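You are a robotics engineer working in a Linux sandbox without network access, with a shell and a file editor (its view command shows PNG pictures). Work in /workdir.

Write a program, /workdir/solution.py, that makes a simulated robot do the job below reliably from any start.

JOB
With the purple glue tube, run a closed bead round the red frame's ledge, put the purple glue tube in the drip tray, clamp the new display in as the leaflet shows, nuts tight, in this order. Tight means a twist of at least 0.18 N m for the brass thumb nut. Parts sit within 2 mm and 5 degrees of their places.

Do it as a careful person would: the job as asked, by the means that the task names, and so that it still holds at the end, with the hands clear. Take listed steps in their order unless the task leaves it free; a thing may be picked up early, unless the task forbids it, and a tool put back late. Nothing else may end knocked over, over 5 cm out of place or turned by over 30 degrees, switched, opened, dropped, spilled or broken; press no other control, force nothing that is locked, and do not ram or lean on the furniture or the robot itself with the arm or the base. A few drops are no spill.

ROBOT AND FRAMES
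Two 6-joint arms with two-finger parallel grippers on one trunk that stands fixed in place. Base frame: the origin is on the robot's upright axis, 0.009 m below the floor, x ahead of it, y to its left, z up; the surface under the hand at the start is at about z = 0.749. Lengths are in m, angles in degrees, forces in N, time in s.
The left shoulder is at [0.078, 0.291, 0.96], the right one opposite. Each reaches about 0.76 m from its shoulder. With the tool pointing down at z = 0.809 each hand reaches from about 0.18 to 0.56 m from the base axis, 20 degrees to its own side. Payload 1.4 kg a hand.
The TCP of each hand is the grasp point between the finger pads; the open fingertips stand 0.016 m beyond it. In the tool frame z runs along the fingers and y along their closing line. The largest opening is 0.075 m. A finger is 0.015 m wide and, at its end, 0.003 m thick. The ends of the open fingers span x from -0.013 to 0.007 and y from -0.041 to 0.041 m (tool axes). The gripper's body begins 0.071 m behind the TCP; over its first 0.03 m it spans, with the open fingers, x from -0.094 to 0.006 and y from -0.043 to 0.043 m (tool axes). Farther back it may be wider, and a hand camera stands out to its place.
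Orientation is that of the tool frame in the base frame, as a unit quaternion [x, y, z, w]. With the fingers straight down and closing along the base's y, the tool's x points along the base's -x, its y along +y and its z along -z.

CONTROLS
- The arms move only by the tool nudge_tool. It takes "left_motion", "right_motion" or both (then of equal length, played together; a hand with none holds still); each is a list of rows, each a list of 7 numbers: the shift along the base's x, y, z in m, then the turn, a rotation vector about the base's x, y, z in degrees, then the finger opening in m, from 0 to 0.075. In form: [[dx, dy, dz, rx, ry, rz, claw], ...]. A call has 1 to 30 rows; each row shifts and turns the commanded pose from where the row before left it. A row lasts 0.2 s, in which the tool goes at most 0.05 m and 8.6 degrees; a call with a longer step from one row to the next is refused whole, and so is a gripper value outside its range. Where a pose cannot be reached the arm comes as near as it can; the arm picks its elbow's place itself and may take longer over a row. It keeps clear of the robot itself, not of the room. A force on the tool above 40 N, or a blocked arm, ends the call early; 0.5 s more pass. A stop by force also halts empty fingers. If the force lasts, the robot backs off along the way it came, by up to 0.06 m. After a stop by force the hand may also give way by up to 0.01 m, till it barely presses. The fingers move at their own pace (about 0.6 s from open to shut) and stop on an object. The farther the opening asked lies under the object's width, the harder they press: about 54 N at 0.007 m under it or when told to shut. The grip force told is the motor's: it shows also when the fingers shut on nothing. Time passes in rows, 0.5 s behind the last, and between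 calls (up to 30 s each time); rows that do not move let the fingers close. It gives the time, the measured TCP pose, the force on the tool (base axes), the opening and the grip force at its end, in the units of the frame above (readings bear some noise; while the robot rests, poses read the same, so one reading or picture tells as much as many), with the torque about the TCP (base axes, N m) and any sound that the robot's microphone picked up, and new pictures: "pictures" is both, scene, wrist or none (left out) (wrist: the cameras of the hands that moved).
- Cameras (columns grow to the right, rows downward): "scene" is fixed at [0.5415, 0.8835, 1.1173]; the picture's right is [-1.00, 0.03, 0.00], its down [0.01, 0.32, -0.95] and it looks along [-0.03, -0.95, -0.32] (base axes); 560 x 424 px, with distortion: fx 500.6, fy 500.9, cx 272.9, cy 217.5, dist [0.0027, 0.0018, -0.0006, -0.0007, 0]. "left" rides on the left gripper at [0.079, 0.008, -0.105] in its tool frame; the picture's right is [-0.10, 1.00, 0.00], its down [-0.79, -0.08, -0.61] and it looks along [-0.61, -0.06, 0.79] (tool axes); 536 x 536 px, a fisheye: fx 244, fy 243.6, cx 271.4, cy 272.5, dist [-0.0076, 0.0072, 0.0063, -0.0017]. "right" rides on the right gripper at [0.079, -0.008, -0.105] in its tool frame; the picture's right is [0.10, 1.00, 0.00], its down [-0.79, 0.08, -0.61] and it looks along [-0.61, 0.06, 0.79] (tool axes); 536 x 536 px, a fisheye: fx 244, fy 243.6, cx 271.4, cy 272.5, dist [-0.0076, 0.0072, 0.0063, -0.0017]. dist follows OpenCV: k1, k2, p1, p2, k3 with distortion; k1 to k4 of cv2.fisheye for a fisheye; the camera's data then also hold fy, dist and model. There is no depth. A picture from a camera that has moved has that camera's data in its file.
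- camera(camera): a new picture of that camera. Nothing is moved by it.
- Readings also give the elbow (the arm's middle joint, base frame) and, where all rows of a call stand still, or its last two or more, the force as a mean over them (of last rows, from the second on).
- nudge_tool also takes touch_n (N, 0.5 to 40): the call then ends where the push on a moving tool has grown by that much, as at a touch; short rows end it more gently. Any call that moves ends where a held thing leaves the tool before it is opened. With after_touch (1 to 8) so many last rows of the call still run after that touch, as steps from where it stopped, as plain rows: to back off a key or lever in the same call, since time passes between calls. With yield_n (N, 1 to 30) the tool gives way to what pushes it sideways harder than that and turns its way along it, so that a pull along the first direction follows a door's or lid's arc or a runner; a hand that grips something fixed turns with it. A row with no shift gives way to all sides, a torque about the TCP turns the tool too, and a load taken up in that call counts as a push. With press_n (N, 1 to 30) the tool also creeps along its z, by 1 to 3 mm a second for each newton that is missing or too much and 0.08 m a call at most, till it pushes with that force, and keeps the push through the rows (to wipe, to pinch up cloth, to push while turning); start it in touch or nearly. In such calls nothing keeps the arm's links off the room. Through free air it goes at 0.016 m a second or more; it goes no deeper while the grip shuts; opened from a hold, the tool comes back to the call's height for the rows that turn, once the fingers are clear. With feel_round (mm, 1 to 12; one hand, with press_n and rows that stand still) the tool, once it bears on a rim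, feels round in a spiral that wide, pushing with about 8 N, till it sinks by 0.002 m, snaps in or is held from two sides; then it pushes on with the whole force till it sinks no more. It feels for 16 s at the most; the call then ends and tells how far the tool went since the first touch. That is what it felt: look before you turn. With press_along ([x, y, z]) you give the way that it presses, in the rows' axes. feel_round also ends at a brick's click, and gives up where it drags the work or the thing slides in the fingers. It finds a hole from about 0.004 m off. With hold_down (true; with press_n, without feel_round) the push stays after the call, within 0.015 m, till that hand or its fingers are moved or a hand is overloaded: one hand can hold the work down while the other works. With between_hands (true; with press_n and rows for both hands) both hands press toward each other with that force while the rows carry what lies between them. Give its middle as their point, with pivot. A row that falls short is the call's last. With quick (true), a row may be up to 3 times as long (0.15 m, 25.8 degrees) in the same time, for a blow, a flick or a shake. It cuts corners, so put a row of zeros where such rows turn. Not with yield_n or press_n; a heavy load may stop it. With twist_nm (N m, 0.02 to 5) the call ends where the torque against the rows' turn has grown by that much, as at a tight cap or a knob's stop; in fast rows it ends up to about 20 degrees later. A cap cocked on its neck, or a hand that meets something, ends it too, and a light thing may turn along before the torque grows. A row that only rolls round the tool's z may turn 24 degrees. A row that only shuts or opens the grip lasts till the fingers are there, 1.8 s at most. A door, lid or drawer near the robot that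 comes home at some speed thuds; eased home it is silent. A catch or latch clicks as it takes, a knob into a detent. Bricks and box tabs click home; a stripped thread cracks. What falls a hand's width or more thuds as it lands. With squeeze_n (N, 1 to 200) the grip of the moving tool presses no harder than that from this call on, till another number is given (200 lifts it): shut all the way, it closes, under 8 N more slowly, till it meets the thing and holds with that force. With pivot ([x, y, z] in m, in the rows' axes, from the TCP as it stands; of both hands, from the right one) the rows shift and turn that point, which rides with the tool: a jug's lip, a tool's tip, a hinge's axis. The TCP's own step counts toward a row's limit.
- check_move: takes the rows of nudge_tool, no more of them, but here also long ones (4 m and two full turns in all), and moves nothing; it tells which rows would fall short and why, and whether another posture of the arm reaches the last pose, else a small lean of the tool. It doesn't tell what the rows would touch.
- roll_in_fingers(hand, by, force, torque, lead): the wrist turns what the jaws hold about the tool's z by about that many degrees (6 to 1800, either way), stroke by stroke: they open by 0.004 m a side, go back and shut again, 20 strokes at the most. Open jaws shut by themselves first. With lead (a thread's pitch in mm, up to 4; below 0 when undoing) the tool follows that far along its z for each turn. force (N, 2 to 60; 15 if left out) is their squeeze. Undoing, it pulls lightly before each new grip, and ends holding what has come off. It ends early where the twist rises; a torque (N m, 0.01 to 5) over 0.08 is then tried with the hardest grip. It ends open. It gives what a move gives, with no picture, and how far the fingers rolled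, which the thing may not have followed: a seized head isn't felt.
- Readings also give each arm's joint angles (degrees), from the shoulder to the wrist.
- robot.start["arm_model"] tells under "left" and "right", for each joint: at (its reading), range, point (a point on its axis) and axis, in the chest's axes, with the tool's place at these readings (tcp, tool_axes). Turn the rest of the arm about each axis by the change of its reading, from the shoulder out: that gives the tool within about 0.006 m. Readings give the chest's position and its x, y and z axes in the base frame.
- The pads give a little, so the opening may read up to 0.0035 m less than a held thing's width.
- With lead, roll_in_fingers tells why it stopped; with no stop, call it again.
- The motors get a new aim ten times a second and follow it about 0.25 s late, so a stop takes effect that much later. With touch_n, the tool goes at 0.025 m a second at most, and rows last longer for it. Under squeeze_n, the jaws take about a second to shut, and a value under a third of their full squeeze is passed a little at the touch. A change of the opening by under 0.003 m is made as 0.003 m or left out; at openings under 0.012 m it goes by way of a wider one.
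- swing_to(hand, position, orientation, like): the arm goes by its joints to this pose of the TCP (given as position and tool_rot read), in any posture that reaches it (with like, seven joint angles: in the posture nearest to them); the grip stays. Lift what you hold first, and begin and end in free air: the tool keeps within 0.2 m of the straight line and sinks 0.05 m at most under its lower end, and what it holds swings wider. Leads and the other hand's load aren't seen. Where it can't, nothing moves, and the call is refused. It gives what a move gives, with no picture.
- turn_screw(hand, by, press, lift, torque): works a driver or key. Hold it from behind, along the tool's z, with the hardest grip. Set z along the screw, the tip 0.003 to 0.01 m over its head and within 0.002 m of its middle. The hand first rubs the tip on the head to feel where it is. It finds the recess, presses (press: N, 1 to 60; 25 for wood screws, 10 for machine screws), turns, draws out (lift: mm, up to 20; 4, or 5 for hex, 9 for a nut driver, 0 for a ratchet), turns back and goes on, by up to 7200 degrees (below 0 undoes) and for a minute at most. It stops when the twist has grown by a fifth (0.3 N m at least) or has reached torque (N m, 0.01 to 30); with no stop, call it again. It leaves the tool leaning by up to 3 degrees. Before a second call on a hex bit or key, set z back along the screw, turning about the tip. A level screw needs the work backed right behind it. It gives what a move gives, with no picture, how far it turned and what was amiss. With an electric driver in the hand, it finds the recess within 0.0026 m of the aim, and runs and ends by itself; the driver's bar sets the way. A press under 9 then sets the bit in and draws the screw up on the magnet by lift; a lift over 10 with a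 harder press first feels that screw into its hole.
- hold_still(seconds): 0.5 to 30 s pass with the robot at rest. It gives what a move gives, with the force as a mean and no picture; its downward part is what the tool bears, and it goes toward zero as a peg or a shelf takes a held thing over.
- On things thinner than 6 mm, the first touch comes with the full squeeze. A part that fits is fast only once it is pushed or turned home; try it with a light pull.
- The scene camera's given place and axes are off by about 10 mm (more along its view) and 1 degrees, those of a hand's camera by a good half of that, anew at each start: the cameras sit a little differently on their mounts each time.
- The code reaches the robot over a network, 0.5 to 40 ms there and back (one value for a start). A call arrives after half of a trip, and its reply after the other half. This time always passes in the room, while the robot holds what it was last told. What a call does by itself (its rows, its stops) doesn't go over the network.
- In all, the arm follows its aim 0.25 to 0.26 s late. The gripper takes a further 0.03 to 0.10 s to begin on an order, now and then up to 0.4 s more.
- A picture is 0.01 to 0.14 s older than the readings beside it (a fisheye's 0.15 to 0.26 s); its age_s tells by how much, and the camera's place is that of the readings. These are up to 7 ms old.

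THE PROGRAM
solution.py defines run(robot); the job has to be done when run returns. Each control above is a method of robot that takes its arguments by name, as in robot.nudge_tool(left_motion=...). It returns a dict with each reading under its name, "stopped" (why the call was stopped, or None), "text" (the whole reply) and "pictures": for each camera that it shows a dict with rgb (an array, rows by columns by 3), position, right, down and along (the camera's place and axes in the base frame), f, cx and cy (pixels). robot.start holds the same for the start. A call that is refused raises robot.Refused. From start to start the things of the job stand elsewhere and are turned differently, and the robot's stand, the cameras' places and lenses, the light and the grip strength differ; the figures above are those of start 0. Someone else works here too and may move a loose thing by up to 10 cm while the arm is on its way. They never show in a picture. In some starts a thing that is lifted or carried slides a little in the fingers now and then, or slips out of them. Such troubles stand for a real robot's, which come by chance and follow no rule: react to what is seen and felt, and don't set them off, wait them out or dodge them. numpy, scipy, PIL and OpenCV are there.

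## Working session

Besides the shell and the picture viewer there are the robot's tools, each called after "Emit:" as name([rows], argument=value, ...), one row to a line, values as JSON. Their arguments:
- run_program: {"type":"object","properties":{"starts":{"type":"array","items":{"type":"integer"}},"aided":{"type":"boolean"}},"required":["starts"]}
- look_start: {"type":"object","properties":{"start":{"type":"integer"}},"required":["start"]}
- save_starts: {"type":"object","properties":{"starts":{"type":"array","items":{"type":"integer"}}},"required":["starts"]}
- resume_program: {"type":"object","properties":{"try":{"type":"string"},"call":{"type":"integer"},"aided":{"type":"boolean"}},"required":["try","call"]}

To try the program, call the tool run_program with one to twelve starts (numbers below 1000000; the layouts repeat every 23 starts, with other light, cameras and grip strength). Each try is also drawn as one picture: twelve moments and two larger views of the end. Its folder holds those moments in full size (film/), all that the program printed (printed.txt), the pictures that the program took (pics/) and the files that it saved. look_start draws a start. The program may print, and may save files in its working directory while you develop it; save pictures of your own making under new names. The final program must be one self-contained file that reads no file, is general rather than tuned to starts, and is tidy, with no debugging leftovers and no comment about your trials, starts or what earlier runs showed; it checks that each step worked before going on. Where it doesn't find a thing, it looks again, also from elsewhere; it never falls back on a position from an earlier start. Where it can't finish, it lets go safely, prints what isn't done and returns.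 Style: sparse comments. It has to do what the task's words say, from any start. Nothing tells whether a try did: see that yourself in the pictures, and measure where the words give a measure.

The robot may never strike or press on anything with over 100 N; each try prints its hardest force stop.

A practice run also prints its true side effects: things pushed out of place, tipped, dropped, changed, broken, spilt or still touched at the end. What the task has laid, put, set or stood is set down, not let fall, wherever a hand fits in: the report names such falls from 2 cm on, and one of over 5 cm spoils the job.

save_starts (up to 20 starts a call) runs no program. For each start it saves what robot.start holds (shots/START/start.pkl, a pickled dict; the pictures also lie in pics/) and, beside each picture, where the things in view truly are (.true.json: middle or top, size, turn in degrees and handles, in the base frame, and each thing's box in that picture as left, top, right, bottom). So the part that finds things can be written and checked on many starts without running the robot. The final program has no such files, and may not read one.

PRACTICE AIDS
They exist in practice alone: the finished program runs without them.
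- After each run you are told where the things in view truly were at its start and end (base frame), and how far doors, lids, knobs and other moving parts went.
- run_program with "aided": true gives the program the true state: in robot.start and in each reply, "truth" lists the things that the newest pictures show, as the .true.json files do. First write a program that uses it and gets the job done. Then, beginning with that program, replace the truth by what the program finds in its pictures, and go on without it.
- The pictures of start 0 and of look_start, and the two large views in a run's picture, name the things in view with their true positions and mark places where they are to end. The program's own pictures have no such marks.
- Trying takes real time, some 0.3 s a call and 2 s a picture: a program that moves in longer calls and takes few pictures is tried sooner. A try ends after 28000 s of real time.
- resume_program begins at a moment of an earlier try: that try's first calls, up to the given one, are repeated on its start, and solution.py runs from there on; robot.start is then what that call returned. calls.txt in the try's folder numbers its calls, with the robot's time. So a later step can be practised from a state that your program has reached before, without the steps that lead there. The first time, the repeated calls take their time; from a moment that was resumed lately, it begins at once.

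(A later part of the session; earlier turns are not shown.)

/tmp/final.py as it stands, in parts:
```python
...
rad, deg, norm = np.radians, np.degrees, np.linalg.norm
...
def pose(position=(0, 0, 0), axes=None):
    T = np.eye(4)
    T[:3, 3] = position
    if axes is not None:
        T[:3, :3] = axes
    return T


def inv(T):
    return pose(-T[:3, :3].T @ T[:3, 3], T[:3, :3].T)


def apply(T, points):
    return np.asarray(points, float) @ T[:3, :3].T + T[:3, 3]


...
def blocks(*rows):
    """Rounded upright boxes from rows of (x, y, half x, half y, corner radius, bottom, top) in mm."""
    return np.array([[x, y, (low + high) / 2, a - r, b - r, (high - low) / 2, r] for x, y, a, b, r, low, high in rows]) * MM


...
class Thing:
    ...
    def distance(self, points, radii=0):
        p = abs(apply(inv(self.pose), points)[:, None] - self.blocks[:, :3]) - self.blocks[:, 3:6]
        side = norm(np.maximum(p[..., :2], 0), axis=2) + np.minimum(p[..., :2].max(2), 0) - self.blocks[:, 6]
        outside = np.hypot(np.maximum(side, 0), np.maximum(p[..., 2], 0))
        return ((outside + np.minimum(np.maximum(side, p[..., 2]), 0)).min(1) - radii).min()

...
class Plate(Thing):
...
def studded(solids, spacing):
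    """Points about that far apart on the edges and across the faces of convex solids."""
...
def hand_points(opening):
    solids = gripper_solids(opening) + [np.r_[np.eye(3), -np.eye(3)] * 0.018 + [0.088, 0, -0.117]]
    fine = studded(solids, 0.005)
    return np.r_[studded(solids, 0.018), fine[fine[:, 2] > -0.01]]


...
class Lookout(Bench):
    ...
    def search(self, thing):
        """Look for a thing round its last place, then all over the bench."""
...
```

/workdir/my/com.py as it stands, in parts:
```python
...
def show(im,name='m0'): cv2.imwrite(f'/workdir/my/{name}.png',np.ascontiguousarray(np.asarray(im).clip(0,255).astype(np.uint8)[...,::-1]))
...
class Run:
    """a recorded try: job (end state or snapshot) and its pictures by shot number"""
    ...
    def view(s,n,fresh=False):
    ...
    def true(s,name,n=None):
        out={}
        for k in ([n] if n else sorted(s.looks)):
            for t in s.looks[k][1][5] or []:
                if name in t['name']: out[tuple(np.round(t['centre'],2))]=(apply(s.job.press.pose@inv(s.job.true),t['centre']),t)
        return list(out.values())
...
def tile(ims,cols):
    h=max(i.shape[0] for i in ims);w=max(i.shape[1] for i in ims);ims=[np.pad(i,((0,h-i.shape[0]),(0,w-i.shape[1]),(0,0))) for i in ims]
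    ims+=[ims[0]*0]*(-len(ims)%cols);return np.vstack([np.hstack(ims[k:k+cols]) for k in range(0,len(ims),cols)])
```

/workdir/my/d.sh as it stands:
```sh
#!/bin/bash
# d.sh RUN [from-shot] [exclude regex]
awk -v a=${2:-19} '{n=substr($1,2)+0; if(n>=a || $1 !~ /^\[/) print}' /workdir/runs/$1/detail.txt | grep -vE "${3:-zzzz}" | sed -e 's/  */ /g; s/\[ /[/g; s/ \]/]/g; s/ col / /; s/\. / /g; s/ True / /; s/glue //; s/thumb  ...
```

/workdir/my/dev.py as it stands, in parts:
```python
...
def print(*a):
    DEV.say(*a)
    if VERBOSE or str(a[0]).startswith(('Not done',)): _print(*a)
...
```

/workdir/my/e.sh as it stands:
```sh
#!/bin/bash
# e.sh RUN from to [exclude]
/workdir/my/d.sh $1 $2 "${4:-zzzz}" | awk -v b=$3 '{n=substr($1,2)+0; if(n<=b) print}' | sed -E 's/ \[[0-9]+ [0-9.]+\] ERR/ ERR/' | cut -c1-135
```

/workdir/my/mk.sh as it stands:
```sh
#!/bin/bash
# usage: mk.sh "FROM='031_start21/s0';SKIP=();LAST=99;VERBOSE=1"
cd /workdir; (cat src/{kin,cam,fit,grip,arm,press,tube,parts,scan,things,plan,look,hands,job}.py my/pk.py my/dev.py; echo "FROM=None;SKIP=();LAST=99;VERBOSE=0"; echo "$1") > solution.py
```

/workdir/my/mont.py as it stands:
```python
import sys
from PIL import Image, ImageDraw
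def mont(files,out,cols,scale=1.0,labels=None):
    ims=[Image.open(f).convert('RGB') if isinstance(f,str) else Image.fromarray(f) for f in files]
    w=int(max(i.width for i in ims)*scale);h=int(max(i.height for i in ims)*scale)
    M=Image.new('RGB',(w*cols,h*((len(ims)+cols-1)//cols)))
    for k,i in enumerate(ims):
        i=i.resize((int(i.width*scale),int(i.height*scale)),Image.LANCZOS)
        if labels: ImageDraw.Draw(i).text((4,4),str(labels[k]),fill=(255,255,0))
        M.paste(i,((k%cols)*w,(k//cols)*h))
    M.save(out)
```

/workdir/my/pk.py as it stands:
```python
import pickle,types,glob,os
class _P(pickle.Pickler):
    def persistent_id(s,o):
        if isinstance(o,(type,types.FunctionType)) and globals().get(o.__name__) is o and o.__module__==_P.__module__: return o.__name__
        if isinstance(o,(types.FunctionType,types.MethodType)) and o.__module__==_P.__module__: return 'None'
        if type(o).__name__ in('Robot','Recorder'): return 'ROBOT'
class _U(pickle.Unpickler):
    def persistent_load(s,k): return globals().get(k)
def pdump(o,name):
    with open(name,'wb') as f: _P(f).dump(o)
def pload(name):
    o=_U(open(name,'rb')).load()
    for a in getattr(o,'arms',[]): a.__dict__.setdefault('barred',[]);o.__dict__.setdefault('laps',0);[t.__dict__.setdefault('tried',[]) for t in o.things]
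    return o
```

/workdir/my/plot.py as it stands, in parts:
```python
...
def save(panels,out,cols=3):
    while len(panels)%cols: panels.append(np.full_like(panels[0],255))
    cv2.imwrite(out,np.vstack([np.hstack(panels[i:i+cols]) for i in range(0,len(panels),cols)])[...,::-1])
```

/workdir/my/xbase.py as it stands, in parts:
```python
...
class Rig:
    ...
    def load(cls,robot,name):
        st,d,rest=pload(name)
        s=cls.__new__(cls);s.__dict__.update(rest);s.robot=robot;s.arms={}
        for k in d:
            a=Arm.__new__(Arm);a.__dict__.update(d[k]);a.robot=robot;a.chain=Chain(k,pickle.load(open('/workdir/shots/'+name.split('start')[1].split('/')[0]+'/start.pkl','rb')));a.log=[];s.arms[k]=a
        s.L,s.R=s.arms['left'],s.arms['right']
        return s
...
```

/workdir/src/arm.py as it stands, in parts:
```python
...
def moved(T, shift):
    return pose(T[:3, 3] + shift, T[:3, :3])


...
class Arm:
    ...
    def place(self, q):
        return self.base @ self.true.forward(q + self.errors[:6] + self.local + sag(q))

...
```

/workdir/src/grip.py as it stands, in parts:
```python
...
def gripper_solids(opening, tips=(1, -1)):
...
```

View /workdir/my/m0.png

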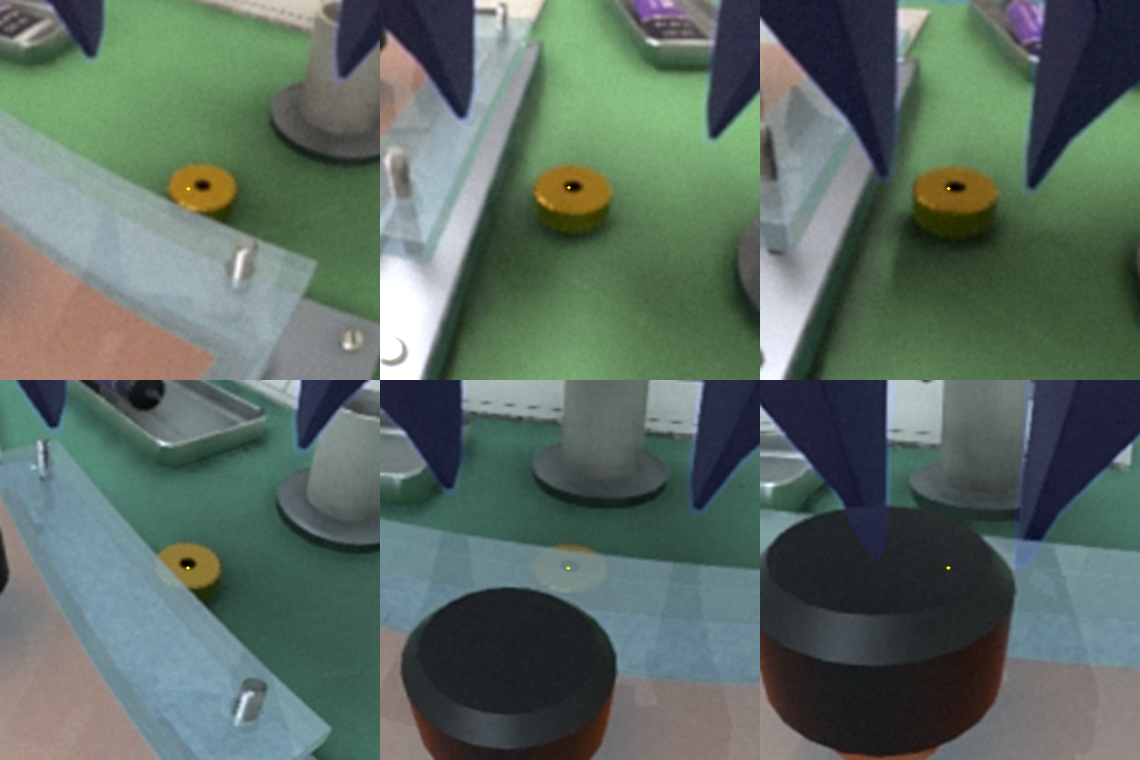

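```bash
cd /workdir && my/e.sh 052_start109 19 81 "votes|anchor|frame" | cut -c1-150 | awk '/STRAY/{s=$0;next}{if(s)print s;s="";print}' | uniq | head -60
```

```text
[20] refit tube 68 0.66 d [-0.8 3.3 -1.1 0 -0.1 -3.7] at [179 -73.2 -0.1 0.1 -0.2 -9.2] ERR [-2.8 0.1 -0.6]
[21] refit tube 62 0.60 d [-0.4 -1.7 0.1 -0.6 -0 -0.9] at [178.6 -74.9 0 -0.5 -0.2 -10.1] ERR [-3.2 -0.7 -0.5]
[22] refit tube 60 0.59 d [0.4 2.2 -0 0.3 -0 0.3] at [179 -72.7 0 -0.3 -0.3 -9.8] ERR [-2.9 1.1 -0.5]
[22] gripped tube 0.0201 8.8
[22] >> stopped in row 13 (left hand): the held thing left the tool; the commanded pose is now the measured one
[22] Setback: the tube slipped out of the fingers.
[26] spot tube 83 0.60 d [0 0 0 0 0 0.] at [11.2 55.6 24.1 -21.3 13.7 48.6] ERR [260.6 -347.7 -93.3]
[26] choose tube left cost 26.3 q [-32 38 -7 43 32 -83.]
[26] >> heard: thud, thud
[28] refit tube 48 0.35 False d [-1.4 -2 -0.7 -0.6 -0.4 4.3] at [9.8 53.5 23.4 -22.7 12.8 52.7] ERR [166.8 -446.7 94.7]
[28] Setback: the tube is not where it was.
[32] spot tube 140 0.41 d [0 0 0 0 0 0.] at [-39.7 93.2 4.4 -19.1 6.9 167.3] ERR [99.4 -431.7 80.7]
[32] choose tube left cost 26.3 q [-38 20 58 -55 24 -12.]
[34] refit tube 41 0.35 False d [5.7 0.9 1.1 -1.1 0.7 3.2] at [-33.9 94.1 5.5 -18.7 8.2 170.6] ERR [105.6 -430.3 81.8]
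[34] Setback: the tube is not where it was.
[38] spot tube 150 0.43 d [0 0 0 0 0 0.] at [-48.4 83.7 34.8 12.3 3.7 99.1] ERR [120.8 -455 111.9]
[38] choose tube left cost 26.2 q [-18 31 7 28 -46 47.]
[40] refit tube 47 0.41 d [-0.9 2.3 -0.1 -1.7 1.1 -1.8] at [-49.3 86.1 34.7 12.1 5.8 97.1] ERR [121.3 -450.9 111.6]
[41] refit tube 25 0.24 False d [-3 -0.4 0.6 0.1 -0.5 0.3] at [-52.3 85.6 35.3 11.7 5.3 97.4] ERR [117.6 -451.5 112.3]
[41] Setback: the tube is not where it was.
[45] spot tube 132 0.44 d [0 0 0 0 0 0.] at [-2 184 48.9 -3.5 -0.9 2.4] ERR [152.2 -344.1 127.3]
[45] choose tube left cost 26.3 q [-21 9 41 -15 18 -16.]
[47] refit tube 34 0.30 False d [-6.3 2.4 -0.9 1 0.5 -1.8] at [-8.3 186.4 48 -2.5 -0.3 0.6] ERR [146.8 -343 126.5]
[47] Setback: the tube is not where it was.
[51] spot tube 113 0.43 d [0 0 0 0 0 0.] at [27.3 294.9 40.9 15.7 -1.5 32.1] ERR [186.6 -258 116.6]
[51] choose tube left cost 26.3 q [-19 25 24 1 51 -24.]
[53] refit tube 21 0.20 False d [0.2 1.5 0.5 -1.1 -2.2 5.1] at [27.5 296.3 41.4 14.1 -2.6 37.4] ERR [185.7 -254.9 117.6]
[53] Setback: the tube is not where it was.
[69] spot tube 552 0.66 d [0 0 0 0 0 0.] at [-202 471.1 10.5 40.9 109.8 96.5] ERR [4.3 -5.2 3.2]
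[69] choose tube left cost 31.4 q [49 64 -23 71 -17 5.]
[71] refit tube 152 0.72 d [-2.1 2.1 -5.3 0.8 0.3 -0.8] at [-204.1 473.2 5.2 42.1 108.9 96.9] ERR [2.9 -3.7 -1.5]
[72] refit tube 162 0.79 d [1 1 2.8 0.1 -0.5 0.2] at [-203 474.2 7.9 41.4 108.6 97.2] ERR [3.8 -2.5 1.8]
[73] refit tube 184 0.89 d [-0.1 0.2 0 0.4 0.3 0.1] at [-202.5 474.2 5.6 39.6 108.3 96.9] ERR [4.2 -2.2 0.2]
[73] gripped tube 0.0232 5.1
[73] >> stopped in row 6 (left hand): the held thing left the tool; the commanded pose is now the measured one
[73] Setback: the tube slipped out of the fingers.
[77] spot tube 699 0.83 d [0 0 0 0 0 0.] at [-193.1 467.9 4.8 40.6 109.4 97.8] ERR [4.9 -2.6 -1.4]
[77] choose tube left cost 32.1 q [43 65 -25 72 -4 -5.]
[79] refit tube 153 0.73 d [-0.7 0.7 -3 0.2 0.1 -0.4] at [-193.8 468.5 1.8 41.1 109 97.8] ERR [4.6 -2.2 -4.2]
[80] refit tube 150 0.72 d [0.2 -0.5 5.4 -0.5 -0.1 0.3] at [-193.7 468 7.2 40.6 109.4 97.5] ERR [4.5 -2.6 0.8]
[81] refit tube 162 0.78 d [-0.2 0.3 1.3 0 0.3 0.1] at [-193.8 467.6 6.5 37.4 109.5 96.2] ERR [4.1 -2.7 0.4]
[81] gripped tube 0.0369 7.6
[81] route left spare -60
[81] Setback: no clear way for the left arm.
[81] == step 1 the bead of False 744.3 cpu 843
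[81] Not done: the bead of glue
[81] choose tube left cost 26.2 q False
[81] tray cost 0.6 [-76.6 5.7 16.3] [-8 60 -18 16 -9 -85.]
[81] route left spare -28
[81] Setback: no clear way for the left arm.
[81] choose tube left cost 26.2 q False
[81] tray cost 0.6 [-76.6 5.7 16.3] [-8 60 -18 16 -9 -85.]
[81] route left spare -28
[81] Setback: no clear way for the left arm.
[81] choose tube left cost 26.2 q False
[81] tray cost 0.6 [-76.6 5.7 16.3] [-8 60 -18 16 -9 -85.]
[81] route left spare -28
[81] Setback: no clear way for the left arm.
[81] choose tube left cost 26.2 q False
[81] tray cost 0.6 [-76.6 5.7 16.3] [-8 60 -18 16 -9 -85.]
```

View /workdir/runs/052_start109/film.png

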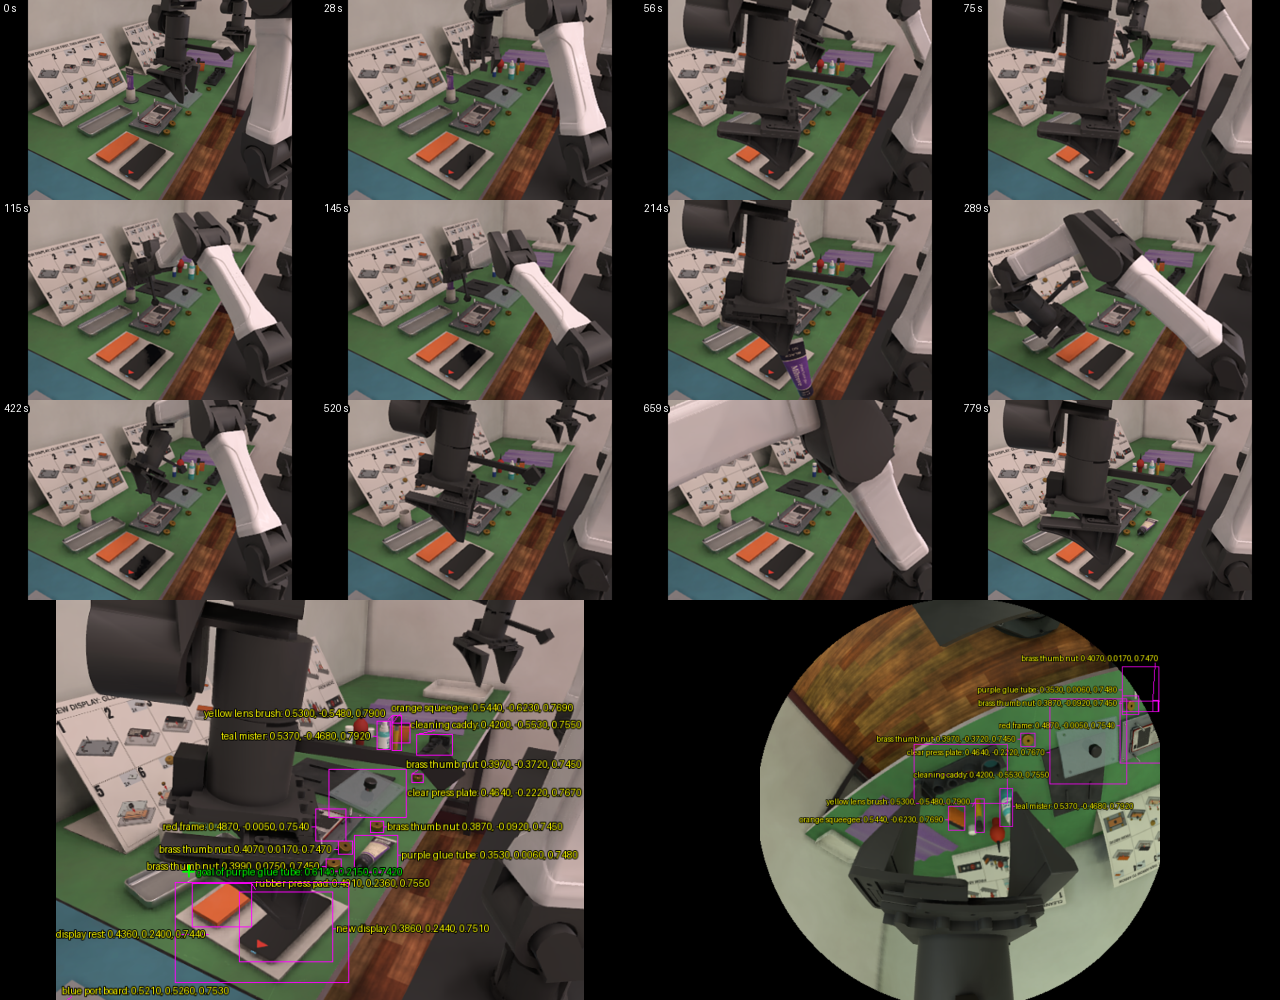

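```bash
cd /workdir && ls runs/052_start109/film | head -20 | tr '\n' ' '; cat > my/t1.py <<'E'
import sys,glob; sys.path.insert(0,'my')
from com import *
r=Run('052_start109');j=r.job;a=j.arms[0];on=False
for l in a.log:
    if isinstance(l[0],str):
        on=22<=l[4]<27
        if 22<=l[4]<29: print('look',l[4],[(t['name'][:10],(apply(inv(j.true),t['centre'])*1000).round()) for t in l[5] if 'glue' in t['name']])
        continue
    if on and (l[1]<.01 or len(l[0])>4): print('  ',len(l[0]),l[1],'t',l[2]['clock'],'op',l[2]['left_opening'],'ff',l[2]['left_finger_force'],'F',l[2]['left_contact_force'],(inv(j.press.pose)@a.place(l[3]))[:3,3].round(3)*1000)
F=sorted(glob.glob('runs/052_start109/film/*.png'))
ims=[cv2.imread(F[k])[...,::-1] for k in (4,5)];print(ims[0].shape)
ims=[cv2.resize(i[20:300,120:400],None,fx=1.6,fy=1.6) for i in ims]+[cv2.resize(r.view(k).rgb[::-1,::-1],(448,448)) for k in (23,24,25,26)]
show(tile(ims,3))
E
python my/t1.py
```

```text
00_0s.png 01_28s.png 02_56s.png 03_75s.png 04_115s.png 05_145s.png 06_214s.png 07_289s.png 08_422s.png 09_520s.png 10_659s.png 11_779s.png look 22 [('purple glu', array([182., -73.,  77.])), ('glue stand', array([182., -73.,  19.]))]
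   4 0 t 147.7 op 0.0359 ff 0.2 F [0.3, -0.1, 0.3] [178. -72.  95.]
   4 0 t 149.0 op 0.0207 ff 11.5 F [-0.8, -0.3, -0.9] [178. -72.  95.]
   4 0 t 150.3 op 0.0201 ff 8.8 F [0.7, 0.3, 0.3] [178. -72.  95.]
   4 0 t 151.6 op 0.0201 ff 8.7 F [0.8, 0.0, -0.3] [178. -72.  95.]
   2 0 t 152.5 op 0.0201 ff 8.8 F [-0.5, 0.0, 1.4] [178. -72.  95.]
   21 0 t 156.3 op 0.0053 ff 58.3 F [-0.7, 0.4, 0.5] [177. -71. 143.]
   29 0 t 163.3 op 0.0063 ff 5.0 F [2.1, 1.2, 0.0] [-220.  451.  248.]
   19 0.075 t 218.6 op 0.075 ff 0.0 F [-3.7, 0.6, -1.2] [  5.  95. 219.]
look 27 [('purple glu', array([-156.,  533.,   -2.])), ('glue stand', array([209., 187.,  19.]))]
look 28 [('purple glu', array([-156.,  533.,   -2.])), ('glue stand', array([209., 187.,  19.]))]
(400, 640, 3)
```

View /workdir/my/m0.png

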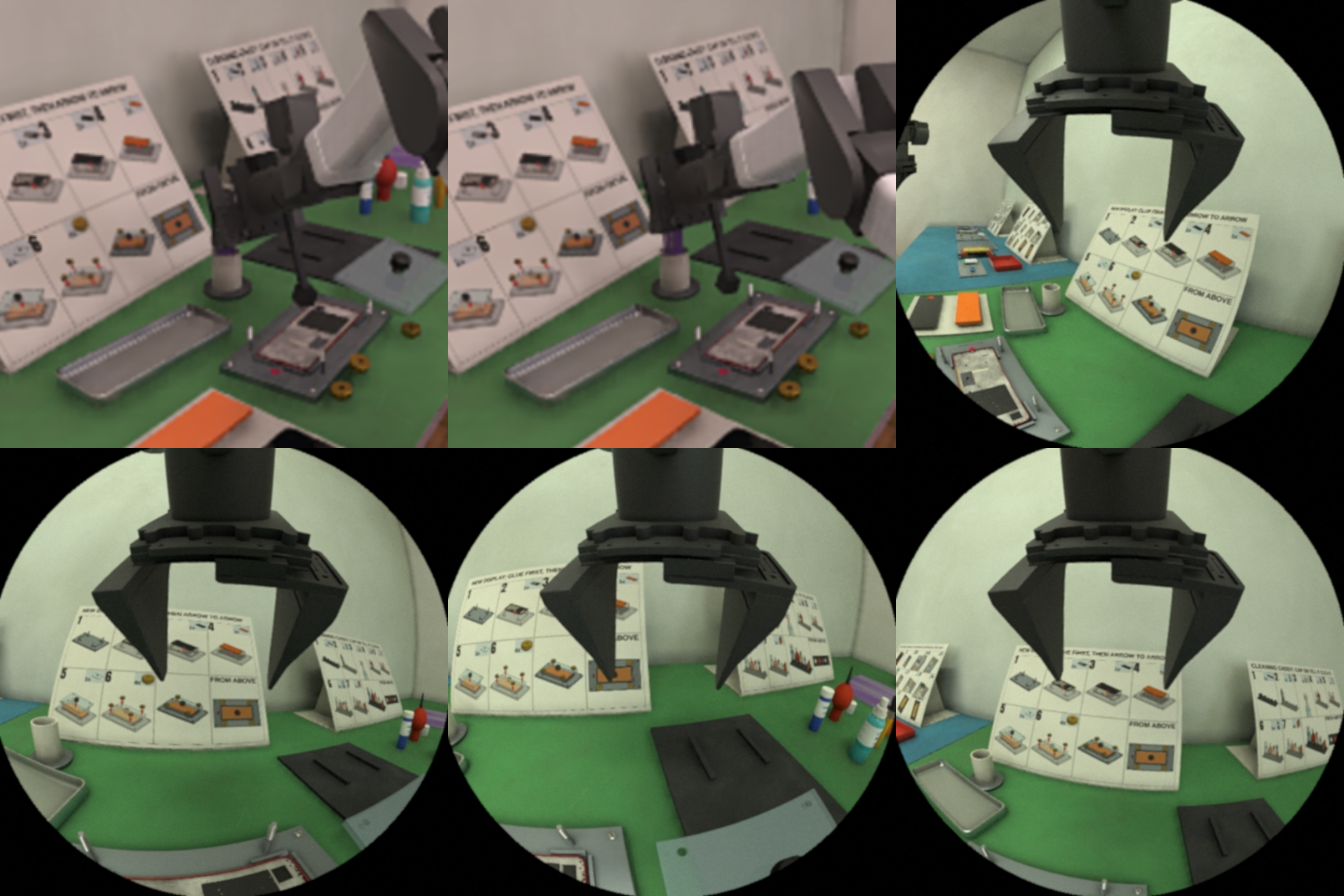

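```bash
cd /workdir && for s in 92 97 107 111 112; do echo $s; cut -c1-150 runs/052_start$s/detail.txt | awk '/STRAY/{s=$0;next}{if(s)print s;s=""}'; done; cat > my/st.py <<'E'
# st.py RUN side lastlog n : pulses before a stray
import sys; sys.path.insert(0,'my')
from com import *
r=Run(sys.argv[1]);a=r.job.arms[sys.argv[2]=='right'];e=int(sys.argv[3]);L=a.log[e-int(sys.argv[4])-1:e];p=None
f=lambda v:' '.join('%5.2f'%x for x in deg(v)[:4])
for l in L:
    if isinstance(l[0],str): print('look',l[4]);p=l[1];continue
    if p is not None: print('want',f(l[4]) if len(l)>4 else len(l[0]),'| went',f(l[3]-p),'| lag',f(l[0][-1]-l[3]),*(['| mid',f(l[5][0]),'| kick',f(l[5][2])] if len(l)>4 else []),'F',np.round(l[2][a.side+'_contact_force']))
    p=l[3]
print(deg(p).round())
E
```

```text
92
[293] STRAY left 897 [4.4 2.  1.4 7.4]
[313] STRAY left 972 [3.2 1.6 6.1]
[317] STRAY left 987 [4.2 2.1 8.  7.2]
[332] STRAY left 1111 [4.1 1.8 1.4 5.5]
[344] STRAY left 1202 [3.6 8.4]
[348] STRAY left 1221 [ 6.7 11.3]
[367] STRAY left 1312 [2.2 6.7]
[367] STRAY left 1330 [7.  2.  6.4]
[367] STRAY left 1373 [2.5 3.7 2.8 2.9 8. ]
[392] STRAY left 1544 [ 3.5  4.   3.3  7.5 10.4]
[408] STRAY left 1962 [ 5.3 17.8 27.5 39.9 37.6]
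97
[334] STRAY left 1092 [13.3  5.1  2.3  7. ]
107
[318] STRAY left 918 [ 7.9 14.1 19.7 25.8 23.9]
[362] STRAY right 575 [ 8.1  5.  13.6 14.3 11.6]
[362] STRAY right 616 [ 6.1 15.9 17.3 16.2 15.9]
111
[324] STRAY right 276 [7.4 2.6 1.3 3.5 5.4 3.1 5.2 6.6]
[326] STRAY right 295 [ 0.9  1.   5.2  3.1  2.6  2.1  3.8  3.   2.2  3.5  2.8 15.3 15.3 24.1 20.3 23.1 23.1]
[373] STRAY left 1442 [2.1 6.4 7.5]
112
[266] STRAY right 172 [3.2 1.6 5.6]
```

```bash
cd /workdir && python my/st.py 052_start111 right 295 13 | sed 's/  */ /g'; python my/st.py 052_start92 left 1962 6| sed 's/  */ /g'; python my/st.py 052_start107 left 918 6| sed 's/  */ /g';  python my/st.py 052_start107 right 616 6| sed 's/  */ /g'
```

```text
want 0.00 0.00 -0.55 0.26 | went 0.00 0.00 -0.94 0.37 | lag -0.03 -0.34 0.01 -0.16 | mid -0.03 -0.14 -0.22 -0.30 | kick 0.50 1.30 0.74 0.32 F [ 0. 0. -1.]
want 0.00 0.21 0.00 0.15 | went 0.00 0.02 0.03 0.00 | lag -0.03 0.34 -0.36 0.15 | mid -0.03 -0.08 -0.22 -0.21 | kick 0.50 1.44 0.74 0.34 F [3. 2. 1.]
want 0.00 0.00 0.26 0.00 | went 0.00 -0.03 0.87 -0.11 | lag -0.03 -0.25 -0.71 -0.14 | mid -0.03 -0.08 -0.43 -0.21 | kick 0.50 1.44 0.51 0.34 F [2. 2. 0.]
want 0.00 0.00 -0.51 0.00 | went 0.00 -0.01 -0.09 0.02 | lag -0.03 -0.27 -0.94 -0.27 | mid -0.03 -0.08 -0.55 -0.21 | kick 0.50 1.44 0.65 0.34 F [3. 2. 0.]
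want 0.00 0.00 -0.41 0.00 | went 0.00 -0.02 -0.13 0.07 | lag -0.03 -0.26 -1.02 -0.32 | mid -0.03 -0.08 -0.62 -0.21 | kick 0.50 1.43 0.72 0.34 F [-2. -2. -1.]
want 0.00 0.00 -0.31 0.00 | went 0.00 0.03 -0.78 0.00 | lag -0.03 -0.31 -0.45 -0.25 | mid -0.03 -0.08 -0.51 -0.21 | kick 0.50 1.43 0.62 0.34 F [-1. -0. -2.]
want 0.00 0.27 0.00 0.24 | went 0.00 0.90 -1.01 0.28 | lag -0.03 -0.48 0.39 -0.03 | mid -0.03 -0.23 -0.51 -0.24 | kick 0.50 1.13 0.62 0.34 F [5. 4. 3.]
want 0.00 0.00 -0.31 0.90 | went 0.04 -0.03 -2.49 1.23 | lag -0.07 -0.40 1.37 -1.01 | mid -0.03 -0.23 -0.31 -0.41 | kick 0.50 1.13 0.45 0.32 F [-2. -2. -0.]
want 0.00 0.76 0.00 0.90 | went 0.18 1.56 -3.08 2.00 | lag -0.21 -1.29 2.65 -1.96 | mid -0.37 -0.39 -0.31 -0.67 | kick 0.50 0.83 0.46 0.28 F [ 0. -1. 0.]
want 0.00 0.00 0.90 0.00 | went 0.00 -0.06 -1.33 0.41 | lag -0.37 -0.53 1.40 -1.12 | mid -0.37 -0.39 -0.05 -0.67 | kick 0.50 0.84 0.77 0.29 F [-4. -4. -1.]
want 0.00 0.00 0.90 -0.10 | went 0.00 -0.02 0.69 -0.32 | lag -0.37 -0.58 -0.36 -0.89 | mid -0.37 -0.39 0.00 -0.53 | kick 0.50 0.85 0.83 0.20 F [-3. -3. -2.]
want 0.00 0.00 0.90 0.00 | went 0.00 0.03 -0.50 0.19 | lag -0.37 -0.62 0.89 -0.77 | mid -0.37 -0.39 0.17 -0.53 | kick 0.50 0.86 1.00 0.20 F [-3. -4. -1.]
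want 0.00 0.00 0.90 -0.06 | went 0.00 0.00 0.00 -0.00 | lag -0.37 -0.60 0.56 -1.08 | mid -0.37 -0.39 0.34 -0.60 | kick 0.50 0.86 1.16 0.24 F [-4. -4. -1.]
[ 44. 68. -56. 51. -6. 4.]
look 408
want 5 | went -0.05 1.38 2.49 -3.10 | lag 0.67 1.14 0.36 -0.93 F [-4. 0. 0.]
want 0.00 0.00 -0.90 0.39 | went 0.00 0.17 -4.89 2.05 | lag 0.06 -0.08 3.48 -1.33 | mid 0.06 0.08 -0.72 -0.08 | kick 0.50 1.30 0.34 0.22 F [1. 0. 1.]
want 0.00 0.00 0.90 -0.30 | went 0.00 -0.05 -1.61 0.13 | lag 0.06 0.13 1.38 -0.71 | mid 0.06 0.08 -0.48 -0.33 | kick 0.50 1.30 0.79 0.43 F [-5. 2. 0.]
want 0.00 0.00 0.90 -0.20 | went 0.00 0.52 -3.19 0.80 | lag 0.06 -0.43 3.21 -1.63 | mid 0.06 0.08 -0.30 -0.56 | kick 0.50 1.30 1.06 0.56 F [ 1. -0. 2.]
want 0.00 0.00 0.90 -0.10 | went 0.00 -0.09 1.01 -1.09 | lag 0.06 0.18 -0.81 0.03 | mid 0.06 0.08 -0.33 -0.34 | kick 0.50 1.30 1.02 0.46 F [-3. 0. -1.]
[ -17. 71. -65. 77. 9. -102.]
look 317
want 7 | went -0.18 0.12 3.82 -4.19 | lag -0.92 -1.68 4.08 -2.59 F [ 3. -1. 0.]
look 318
want -0.30 0.00 0.90 0.00 | went -0.06 0.01 -1.08 0.11 | lag -0.92 -0.76 2.67 -0.96 | mid -0.17 -0.75 1.32 -0.85 | kick 0.50 1.31 1.39 0.40 F [-5. 6. 0.]
want -0.13 0.00 0.90 0.00 | went -0.04 0.08 -1.12 0.38 | lag -0.96 -0.83 2.94 -1.23 | mid -0.22 -0.75 1.48 -0.85 | kick 0.50 1.31 1.68 0.40 F [-6. 6. 0.]
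want -0.07 0.00 0.90 0.00 | went 0.00 0.17 -1.49 0.77 | lag -0.73 -0.92 3.47 -1.62 | mid -0.22 -0.75 1.63 -0.85 | kick 0.50 1.31 1.89 0.40 F [-5. 5. 1.]
want 0.00 0.00 0.90 0.00 | went 0.00 0.17 -0.21 0.52 | lag -0.22 -0.92 2.34 -1.37 | mid -0.22 -0.75 1.78 -0.85 | kick 0.50 1.31 2.05 0.40 F [-1. 2. 1.]
[-39. 66. -48. 55. 39. -72.]
want 30 | went 2.20 -0.08 -1.60 0.06 | lag 0.15 -0.59 0.72 0.31 F [-0. -1. -1.]
want 3 | went 0.00 0.37 1.05 1.63 | lag -0.47 0.33 2.30 -0.56 F [1. 2. 2.]
want 0.00 0.00 0.90 -0.71 | went 0.00 -0.08 -1.39 -0.37 | lag -0.04 -0.41 2.04 -0.95 | mid -0.04 -0.49 0.46 -1.11 | kick 0.50 1.30 1.36 0.46 F [-3. -1. 0.]
want 0.00 0.00 0.90 -0.25 | went 0.00 -0.05 0.06 -0.45 | lag -0.04 -0.44 0.91 -1.16 | mid -0.04 -0.49 0.67 -1.00 | kick 0.50 1.30 1.61 0.44 F [ 1. 2. -0.]
want 0.00 0.00 0.90 -0.14 | went 0.00 -0.28 0.98 -0.96 | lag -0.04 -0.20 0.19 -0.54 | mid -0.04 -0.49 0.65 -0.74 | kick 0.50 1.30 1.57 0.38 F [-2. -1. 0.]
want 0.00 0.00 0.90 0.00 | went 0.00 -0.21 0.54 -0.44 | lag -0.04 -0.27 0.61 -0.29 | mid -0.04 -0.49 0.73 -0.74 | kick 0.50 1.30 1.65 0.38 F [1. 0. 2.]
[ 23. 66. -47. 75. 9. -106.]
```

```bash
cd /workdir && cat > my/t1.py <<'E'
import sys,glob; sys.path.insert(0,'my')
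from com import *
R=[]
for d in sorted(glob.glob('runs/052_*')):
    j=pload(d+'/end.pkl')
    for a in j.arms:
        p=None;last=0
        for l in a.log:
            if isinstance(l[0],str): p=l[1];continue
            if len(l)>4 and p is not None: R.append([deg(p[2]),*deg(l[3]-p-l[4]),last,deg(l[5][0,2])])
            last=len(l)>4;p=l[3]
R=np.array(R);np.save('/tmp/pulses',R)
for lo,hi in((-70,-55),(-55,-45),(-45,-35),(-35,-25),(-25,-10),(-10,80)):
    r=R[(R[:,0]>lo)&(R[:,0]<=hi)];m=abs(r[:,1:7]).max(1)
    print(lo,hi,len(r),'>1.2: %.3f >1.6: %.3f >2.2: %.3f'%tuple((m>t).mean() for t in(1.2,1.6,2.2)),'elbow mean/sd',r[:,3].mean().round(2),r[:,3].std().round(2),'after trace',r[r[:,7]==0,3].mean().round(2),r[r[:,7]==0,3].std().round(2),'mid',np.percentile(r[:,8],[2,50,98]))
E
python my/t1.py; cat > my/t2.py <<'E'
import json,glob,numpy as np
for s in range(23):
    T=[]
    for f in sorted(glob.glob(f'/workdir/shots/{s}/pics/*.true.json')):
        d=json.load(open(f));T+=d if isinstance(d,list) else d['things']
    f=[t for t in T if t['name']=='red frame'][0];a=np.radians(f['yaw']+180);R=np.array([[np.cos(a),np.sin(a)],[-np.sin(a),np.cos(a)]])
    N=[R@(np.array(c[:2])-f['centre'][:2])*1000 for c in {tuple(t['centre']) for t in T if 'nut' in t['name']}]
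    print(s,[(tuple(int(x) for x in n),int(g)) for n in N if (g:=np.linalg.norm(np.maximum(abs(n)-[62,84],0)))<52],end='; ')
E
python my/t2.py
```

```text
-70 -55 20 >1.2: 0.300 >1.6: 0.150 >2.2: 0.150 elbow mean/sd -0.4 1.53 after trace -0.79 1.93 mid [-0.7  -0.03  0.68]
-55 -45 66 >1.2: 0.121 >1.6: 0.091 >2.2: 0.061 elbow mean/sd -0.28 0.86 after trace -0.17 0.81 mid [-0.8  -0.28  2.59]
-45 -35 323 >1.2: 0.068 >1.6: 0.019 >2.2: 0.003 elbow mean/sd -0.05 0.5 after trace -0.03 0.56 mid [-0.78 -0.05  3.33]
-35 -25 964 >1.2: 0.001 >1.6: 0.000 >2.2: 0.000 elbow mean/sd -0.02 0.28 after trace 0.02 0.37 mid [-0.8  -0.2   0.25]
-25 -10 1088 >1.2: 0.003 >1.6: 0.000 >2.2: 0.000 elbow mean/sd -0.01 0.17 after trace 0.03 0.27 mid [-0.86 -0.12  0.24]
-10 80 4528 >1.2: 0.000 >1.6: 0.000 >2.2: 0.000 elbow mean/sd 0.0 0.1 after trace 0.01 0.14 mid [-0.6  -0.22  0.16]
0 [((-38, 122), 38)]; 1 [((-108, -48), 46)]; 2 [((-78, -124), 43), ((93, -29), 31)]; 3 [((-109, -86), 47)]; 4 [((-95, 13), 33)]; 5 [((-87, -78), 25), ((-94, -14), 32)]; 6 [((-92, -44), 30)]; 7 []; 8 [((-79, -89), 18)]; 9 [((-88, -64), 26)]; 10 [((-93, -85), 31)]; 11 []; 12 [((-85, -18), 23)]; 13 []; 14 [((-80, -107), 29), ((-78, 66), 16)]; 15 [((-86, 46), 24), ((83, 3), 21)]; 16 [((-77, -81), 15)]; 17 [((-78, 26), 16), ((-104, -81), 42), ((-83, 84), 21)]; 18 [((-76, 4), 14)]; 19 [((-82, -70), 20)]; 20 []; 21 [((-95, 82), 33)]; 22 [((-79, -76), 17), ((-92, -1), 30)]; 
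```

```bash
cd /workdir && cat > my/t1.py <<'E'
import sys,glob,re; sys.path.insert(0,'my')
from com import *
@functools.cache
def fat(op):
    S=gripper_solids(op);return studded([np.r_[S[3],S[5]],np.r_[S[4],S[6]]],.002),studded(S,.002)
for d in sorted(glob.glob('runs/052_*')):
    m=re.search(r'\[(\d+)\] == step 5 .* True',open(d+'/detail.txt').read())
    if not m: continue
    j=pload(d+'/end.pkl');P=Plate(moved(j.press.pose,Z*.0157));P.blocks=P.blocks[:2];out=[]
    for a in j.arms:
        n=0;best={}
        for l in a.log:
            if isinstance(l[0],str): n=l[4];fix=(l[7] if len(l)>7 else l[3])@inv(a.place(l[1])@a.mount);continue
            T=fix@a.place(l[3]) if n>int(m[1]) else None
            if T is not None and T[2,3]<j.press.pose[2,3]+.022 and P.distance(T[None,:3,3])<.05:
                op=round(l[2][a.side+'_opening'],3)
                x=[P.distance(apply(T,p))*1000 for p in (*fat(op),hand_points(op))]
                if x[0]<best.get(n,[99])[0]: best[n]=x+[deg(math.acos(-T[2,2]))]
        out+=['%d:%.1f/%.1f/%.1f t%.0f'%(n,*x) for n,x in best.items() if x[0]<16]
    print(d[-3:],' '.join(out))
E
python my/t1.py
```

```text
103 311:7.4/11.5/11.5 t0 312:4.0/7.0/7.4 t0 319:13.0/16.0/15.8 t0 320:9.5/12.2/13.1 t0
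105 
106 289:4.7/6.0/6.5 t30 290:1.0/3.2/3.2 t30 311:4.0/5.6/9.1 t10
107 295:4.6/4.7/4.7 t30 296:-0.4/-0.8/2.8 t31 299:3.5/3.8/3.7 t29 300:-0.6/-0.3/3.0 t31 322:9.9/12.9/12.8 t30 323:7.0/9.4/9.9 t30
111 267:11.0/13.1/13.1 t30 268:4.7/7.1/7.3 t30
112 291:14.1/15.4/18.3 t30 292:10.2/11.0/17.6 t31
113 307:6.8/8.6/8.8 t0 308:3.1/5.4/6.1 t0
114 301:12.4/15.6/15.6 t30 302:9.8/13.0/13.0 t31 328:6.8/9.2/9.1 t30 329:1.6/3.0/4.3 t30
t92 
t94 275:0.5/3.2/3.0 t29 276:-2.7/-0.6/1.9 t30
t97 283:14.9/17.4/17.4 t20 284:8.6/10.9/11.0 t20 304:13.2/14.5/14.4 t20 305:3.0/4.4/5.7 t20
```

```bash
cd /workdir && my/mk.sh "
def EXP(job):
    a=job.arms[0];rs=np.random.RandomState(1)
    for b in job.arms: job.park(b)
    for q2,q3 in ((-42,45),(-54,50)):
      q=rad([12,42,q2,q3,10,-60]);T0=a.place(q);_print(T0[:3,3]*100)
      for mode in (0,1,2):
        a.friction=Friction();a.rejoin();a.trace([q],speed=.7);E=[];N=[];pulse=Arm.pulse;rj=[0]
        def p(self,change,free=True):
            if mode==1 and self.calls>3: m=self.friction.state[0].copy();self.rejoin();self.friction.state[0]=m;rj[0]+=1
            b=self.q;pulse(self,change,free);E.append(deg(self.q-b-change))
            if mode==2 and abs(E[-1]).max()>1.1: self.friction=Friction();self.rejoin();rj[0]+=1
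        Arm.pulse=p
        for k in range(10):
            n=len(E)
            try: ok=a.settle(moved(T0,rs.uniform(-3,3,3)*MM),within=(.6,.6,.8,1.5,1.5,5),tries=10)
            except Setback as e: ok=False;_print(str(e)[:60])
            N.append(str(len(E)-n)+'!'*(not ok))
        Arm.pulse=pulse;E=np.array(E)
        _print(q2,mode,' '.join(N),'rejoins',rj,'sd',E.std(0)*100,'max',abs(E).max().round(1),'mid',deg(a.friction.state[0]))
"
```

```text
(no output)
```

Emit:
run_program(starts=[1,2], aided=true)

```text
start 1: the program ran to its end; ended at 529 s after 409 calls; force stops 0; side effects: none; picture: runs/053_start1/film.png
truly, at the start (base frame, m): purple glue tube middle [0.59, -0.012, 0.828], turned 0.0 degrees; red frame middle [0.446, -0.007, 0.755], turned 175.0 degrees; drip top [0.631, 0.168, 0.743], turned -95.0 degrees; new display middle [0.383, 0.225, 0.752], turned -172.0 degrees; rubber press pad middle [0.487, 0.24, 0.756], turned -82.0 degrees; clear press plate middle [0.521, -0.238, 0.769], turned -47.0 degrees; brass thumb nut middle [0.304, -0.279, 0.752], turned -144.0 degrees; brass thumb nut middle [0.334, -0.046, 0.746], turned 102.0 degrees; brass thumb nut middle [0.486, -0.397, 0.746], turned 94.0 degrees; brass thumb nut middle [0.265, -0.22, 0.746], turned -9.0 degrees; display rest middle [0.432, 0.232, 0.745], turned -82.0 degrees; clamp rest middle [0.441, -0.243, 0.745], turned -95.0 degrees; glue stand middle [0.59, -0.012, 0.77], turned -90.0 degrees; drip tray middle [0.631, 0.168, 0.748], turned -95.0 degrees; teal mister middle [0.437, -0.473, 0.793], turned -95.0 degrees; blue swab tube middle [0.538, -0.466, 0.78], turned -95.0 degrees
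truly, at the end (base frame, m): purple glue tube middle [0.59, -0.012, 0.828], turned 0.0 degrees; red frame middle [0.446, -0.007, 0.755], turned 175.0 degrees; drip top [0.631, 0.168, 0.743], turned -95.0 degrees; new display middle [0.383, 0.225, 0.752], turned -172.0 degrees; rubber press pad middle [0.487, 0.24, 0.756], turned -82.0 degrees; clear press plate middle [0.521, -0.238, 0.769], turned -47.0 degrees; brass thumb nut middle [0.304, -0.279, 0.752], turned -144.0 degrees; brass thumb nut middle [0.334, -0.046, 0.746], turned 102.0 degrees; brass thumb nut middle [0.486, -0.397, 0.746], turned 94.0 degrees; brass thumb nut middle [0.265, -0.22, 0.746], turned -9.0 degrees; cleaning caddy middle [0.311, -0.543, 0.756], turned -95.0 degrees; teal mister middle [0.437, -0.473, 0.793], turned -95.0 degrees; yellow lens brush middle [0.421, -0.552, 0.791], turned -95.0 degrees; orange squeegee middle [0.425, -0.628, 0.77], turned -75.0 degrees; blue swab tube middle [0.538, -0.466, 0.78], turned -95.0 degrees; red dust blower middle [0.531, -0.551, 0.798], turned -95.0 degrees
[ 64.4  41.5 103. ]
-42 0 5 3 10 1 5 2 2 3 3 6 rejoins [0] sd [ 0.   5.3 23.5 19.7  8.5  8.1] max 0.6 mid [ 0.  -0.3 -0.5  0.2  0.   0.1]
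-42 1 10! 6 2 3 5 3 2 3 2 2 rejoins [9] sd [ 0.   3.1 28.7 16.8  9.7  7.3] max 0.8 mid [-0.  -0.1 -0.1 -0.1  0.1 -0.1]
-42 2 10! 5 8 10! 5 0 3 2 7 10! rejoins [1] sd [ 0.   4.3 45.7 18.   7.7  9.6] max 1.4 mid [ 0.  -0.1 -0.1  0.2  0.1  0. ]
[ 64.8  41.6 110. ]
-54 0 10! 10! 10! 6 1 10! 5 4 1 4 rejoins [0] sd [ 0.  12.9 57.6 23.1  8.8  8.3] max 2.1 mid [ 0.  -0.1  0.1 -0.2 -0.   0. ]
-54 1 10! 10! 6 10! 7 7 10! 10! 10! 4 rejoins [21] sd [ 0.  10.8 59.1 26.7  7.2  8.2] max 1.5 mid [ 0.   0.1 -0.4  0.1  0.   0. ]
-54 2 4 6 10! 9 6 9 8 2 9 10! rejoins [8] sd [ 0.  13.2 65.6 30.2  8.6  9.1] max 1.6 mid [ 0.  -0.1  0.1 -0.2  0.   0.1]
 pics 0 cpu 4

start 2: the program ran to its end; ended at 401 s after 311 calls; force stops 0; side effects: none; picture: runs/053_start2/film.png
truly, at the start (base frame, m): purple glue tube middle [0.613, -0.109, 0.82], turned -17.0 degrees; red frame middle [0.431, -0.045, 0.746], turned 179.0 degrees; drip top [0.584, 0.172, 0.735], turned -80.0 degrees; new display middle [0.331, 0.164, 0.744], turned 179.0 degrees; rubber press pad middle [0.436, 0.163, 0.748], turned -91.0 degrees; clear press plate middle [0.597, -0.296, 0.756], turned 112.0 degrees; brass thumb nut middle [0.286, -0.341, 0.738], turned 10.0 degrees; brass thumb nut middle [0.35, -0.168, 0.738], turned 157.0 degrees; brass thumb nut middle [0.388, -0.292, 0.744], turned 66.0 degrees; brass thumb nut middle [0.524, -0.076, 0.738], turned 3.0 degrees; display rest middle [0.381, 0.164, 0.737], turned -91.0 degrees; clamp rest middle [0.457, -0.331, 0.737], turned -81.0 degrees; glue stand middle [0.613, -0.109, 0.762], turned -107.0 degrees; teal mister middle [0.454, -0.51, 0.785], turned -91.0 degrees; drip tray middle [0.584, 0.172, 0.74], turned -80.0 degrees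; blue swab tube middle [0.554, -0.497, 0.772], turned -91.0 degrees
truly, at the end (base frame, m): purple glue tube middle [0.613, -0.109, 0.82], turned -17.0 degrees; red frame middle [0.431, -0.045, 0.746], turned 179.0 degrees; drip top [0.584, 0.172, 0.735], turned -80.0 degrees; new display middle [0.331, 0.164, 0.744], turned 179.0 degrees; rubber press pad middle [0.436, 0.163, 0.748], turned -91.0 degrees; clear press plate middle [0.597, -0.296, 0.756], turned 112.0 degrees; brass thumb nut middle [0.286, -0.341, 0.738], turned 10.0 degrees; brass thumb nut middle [0.35, -0.168, 0.738], turned 157.0 degrees; brass thumb nut middle [0.388, -0.292, 0.744], turned 66.0 degrees; brass thumb nut middle [0.524, -0.076, 0.738], turned 3.0 degrees; teal mister middle [0.454, -0.51, 0.785], turned -91.0 degrees; cleaning caddy middle [0.333, -0.589, 0.748], turned -91.0 degrees; yellow lens brush middle [0.443, -0.59, 0.783], turned -91.0 degrees; clamp rest middle [0.457, -0.331, 0.737], turned -81.0 degrees; orange squeegee middle [0.452, -0.665, 0.762], turned -71.0 degrees; blue swab tube middle [0.554, -0.497, 0.772], turned -91.0 degrees
[ 64.4  41.5 102.9]
-42 0 10! 2 2 6 6 2 4 3 10 9 rejoins [0] sd [ 0.   4.9 37.5 19.7  8.1  6.9] max 1.2 mid [ 0.  -0.1 -0.3  0.1 -0.   0.1]
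-42 1 10 3 2 3 2 1 5 1 3 5 rejoins [8] sd [ 0.   2.7 24.  20.6  9.7  8.2] max 0.8 mid [-0.   0.  -0.3 -0.1  0.1 -0.1]
-42 2 2 4 2 2 3 1 3 3 4 2 rejoins [0] sd [ 0.   2.6 30.9 19.9  9.1  9.5] max 1.0 mid [ 0.  -0.  -0.2 -0.2  0.   0. ]
[ 64.8  41.6 109.9]
-54 0 3 10! 7 5 8 2 9 3 2 10! rejoins [0] sd [ 0.   4.3 55.6 21.9  8.7  7.2] max 1.4 mid [ 0.  -0.2  0.1 -0.1  0.   0.1]
-54 1 4 5 10! 4 10! 8 3 6 0 3 rejoins [13] sd [ 0.   3.4 46.  23.4 10.7  8.5] max 1.3 mid [ 0.  -0.1 -0.8  0.2  0.1 -0. ]
-54 2 9 6 1 3 2 9 3 1 10! 5 rejoins [0] sd [ 0.   3.7 38.7 22.3  8.4  7.5] max 1.0 mid [ 0.  -0.1 -0.7  0.2 -0.   0.1]
 pics 0 cpu 3
```

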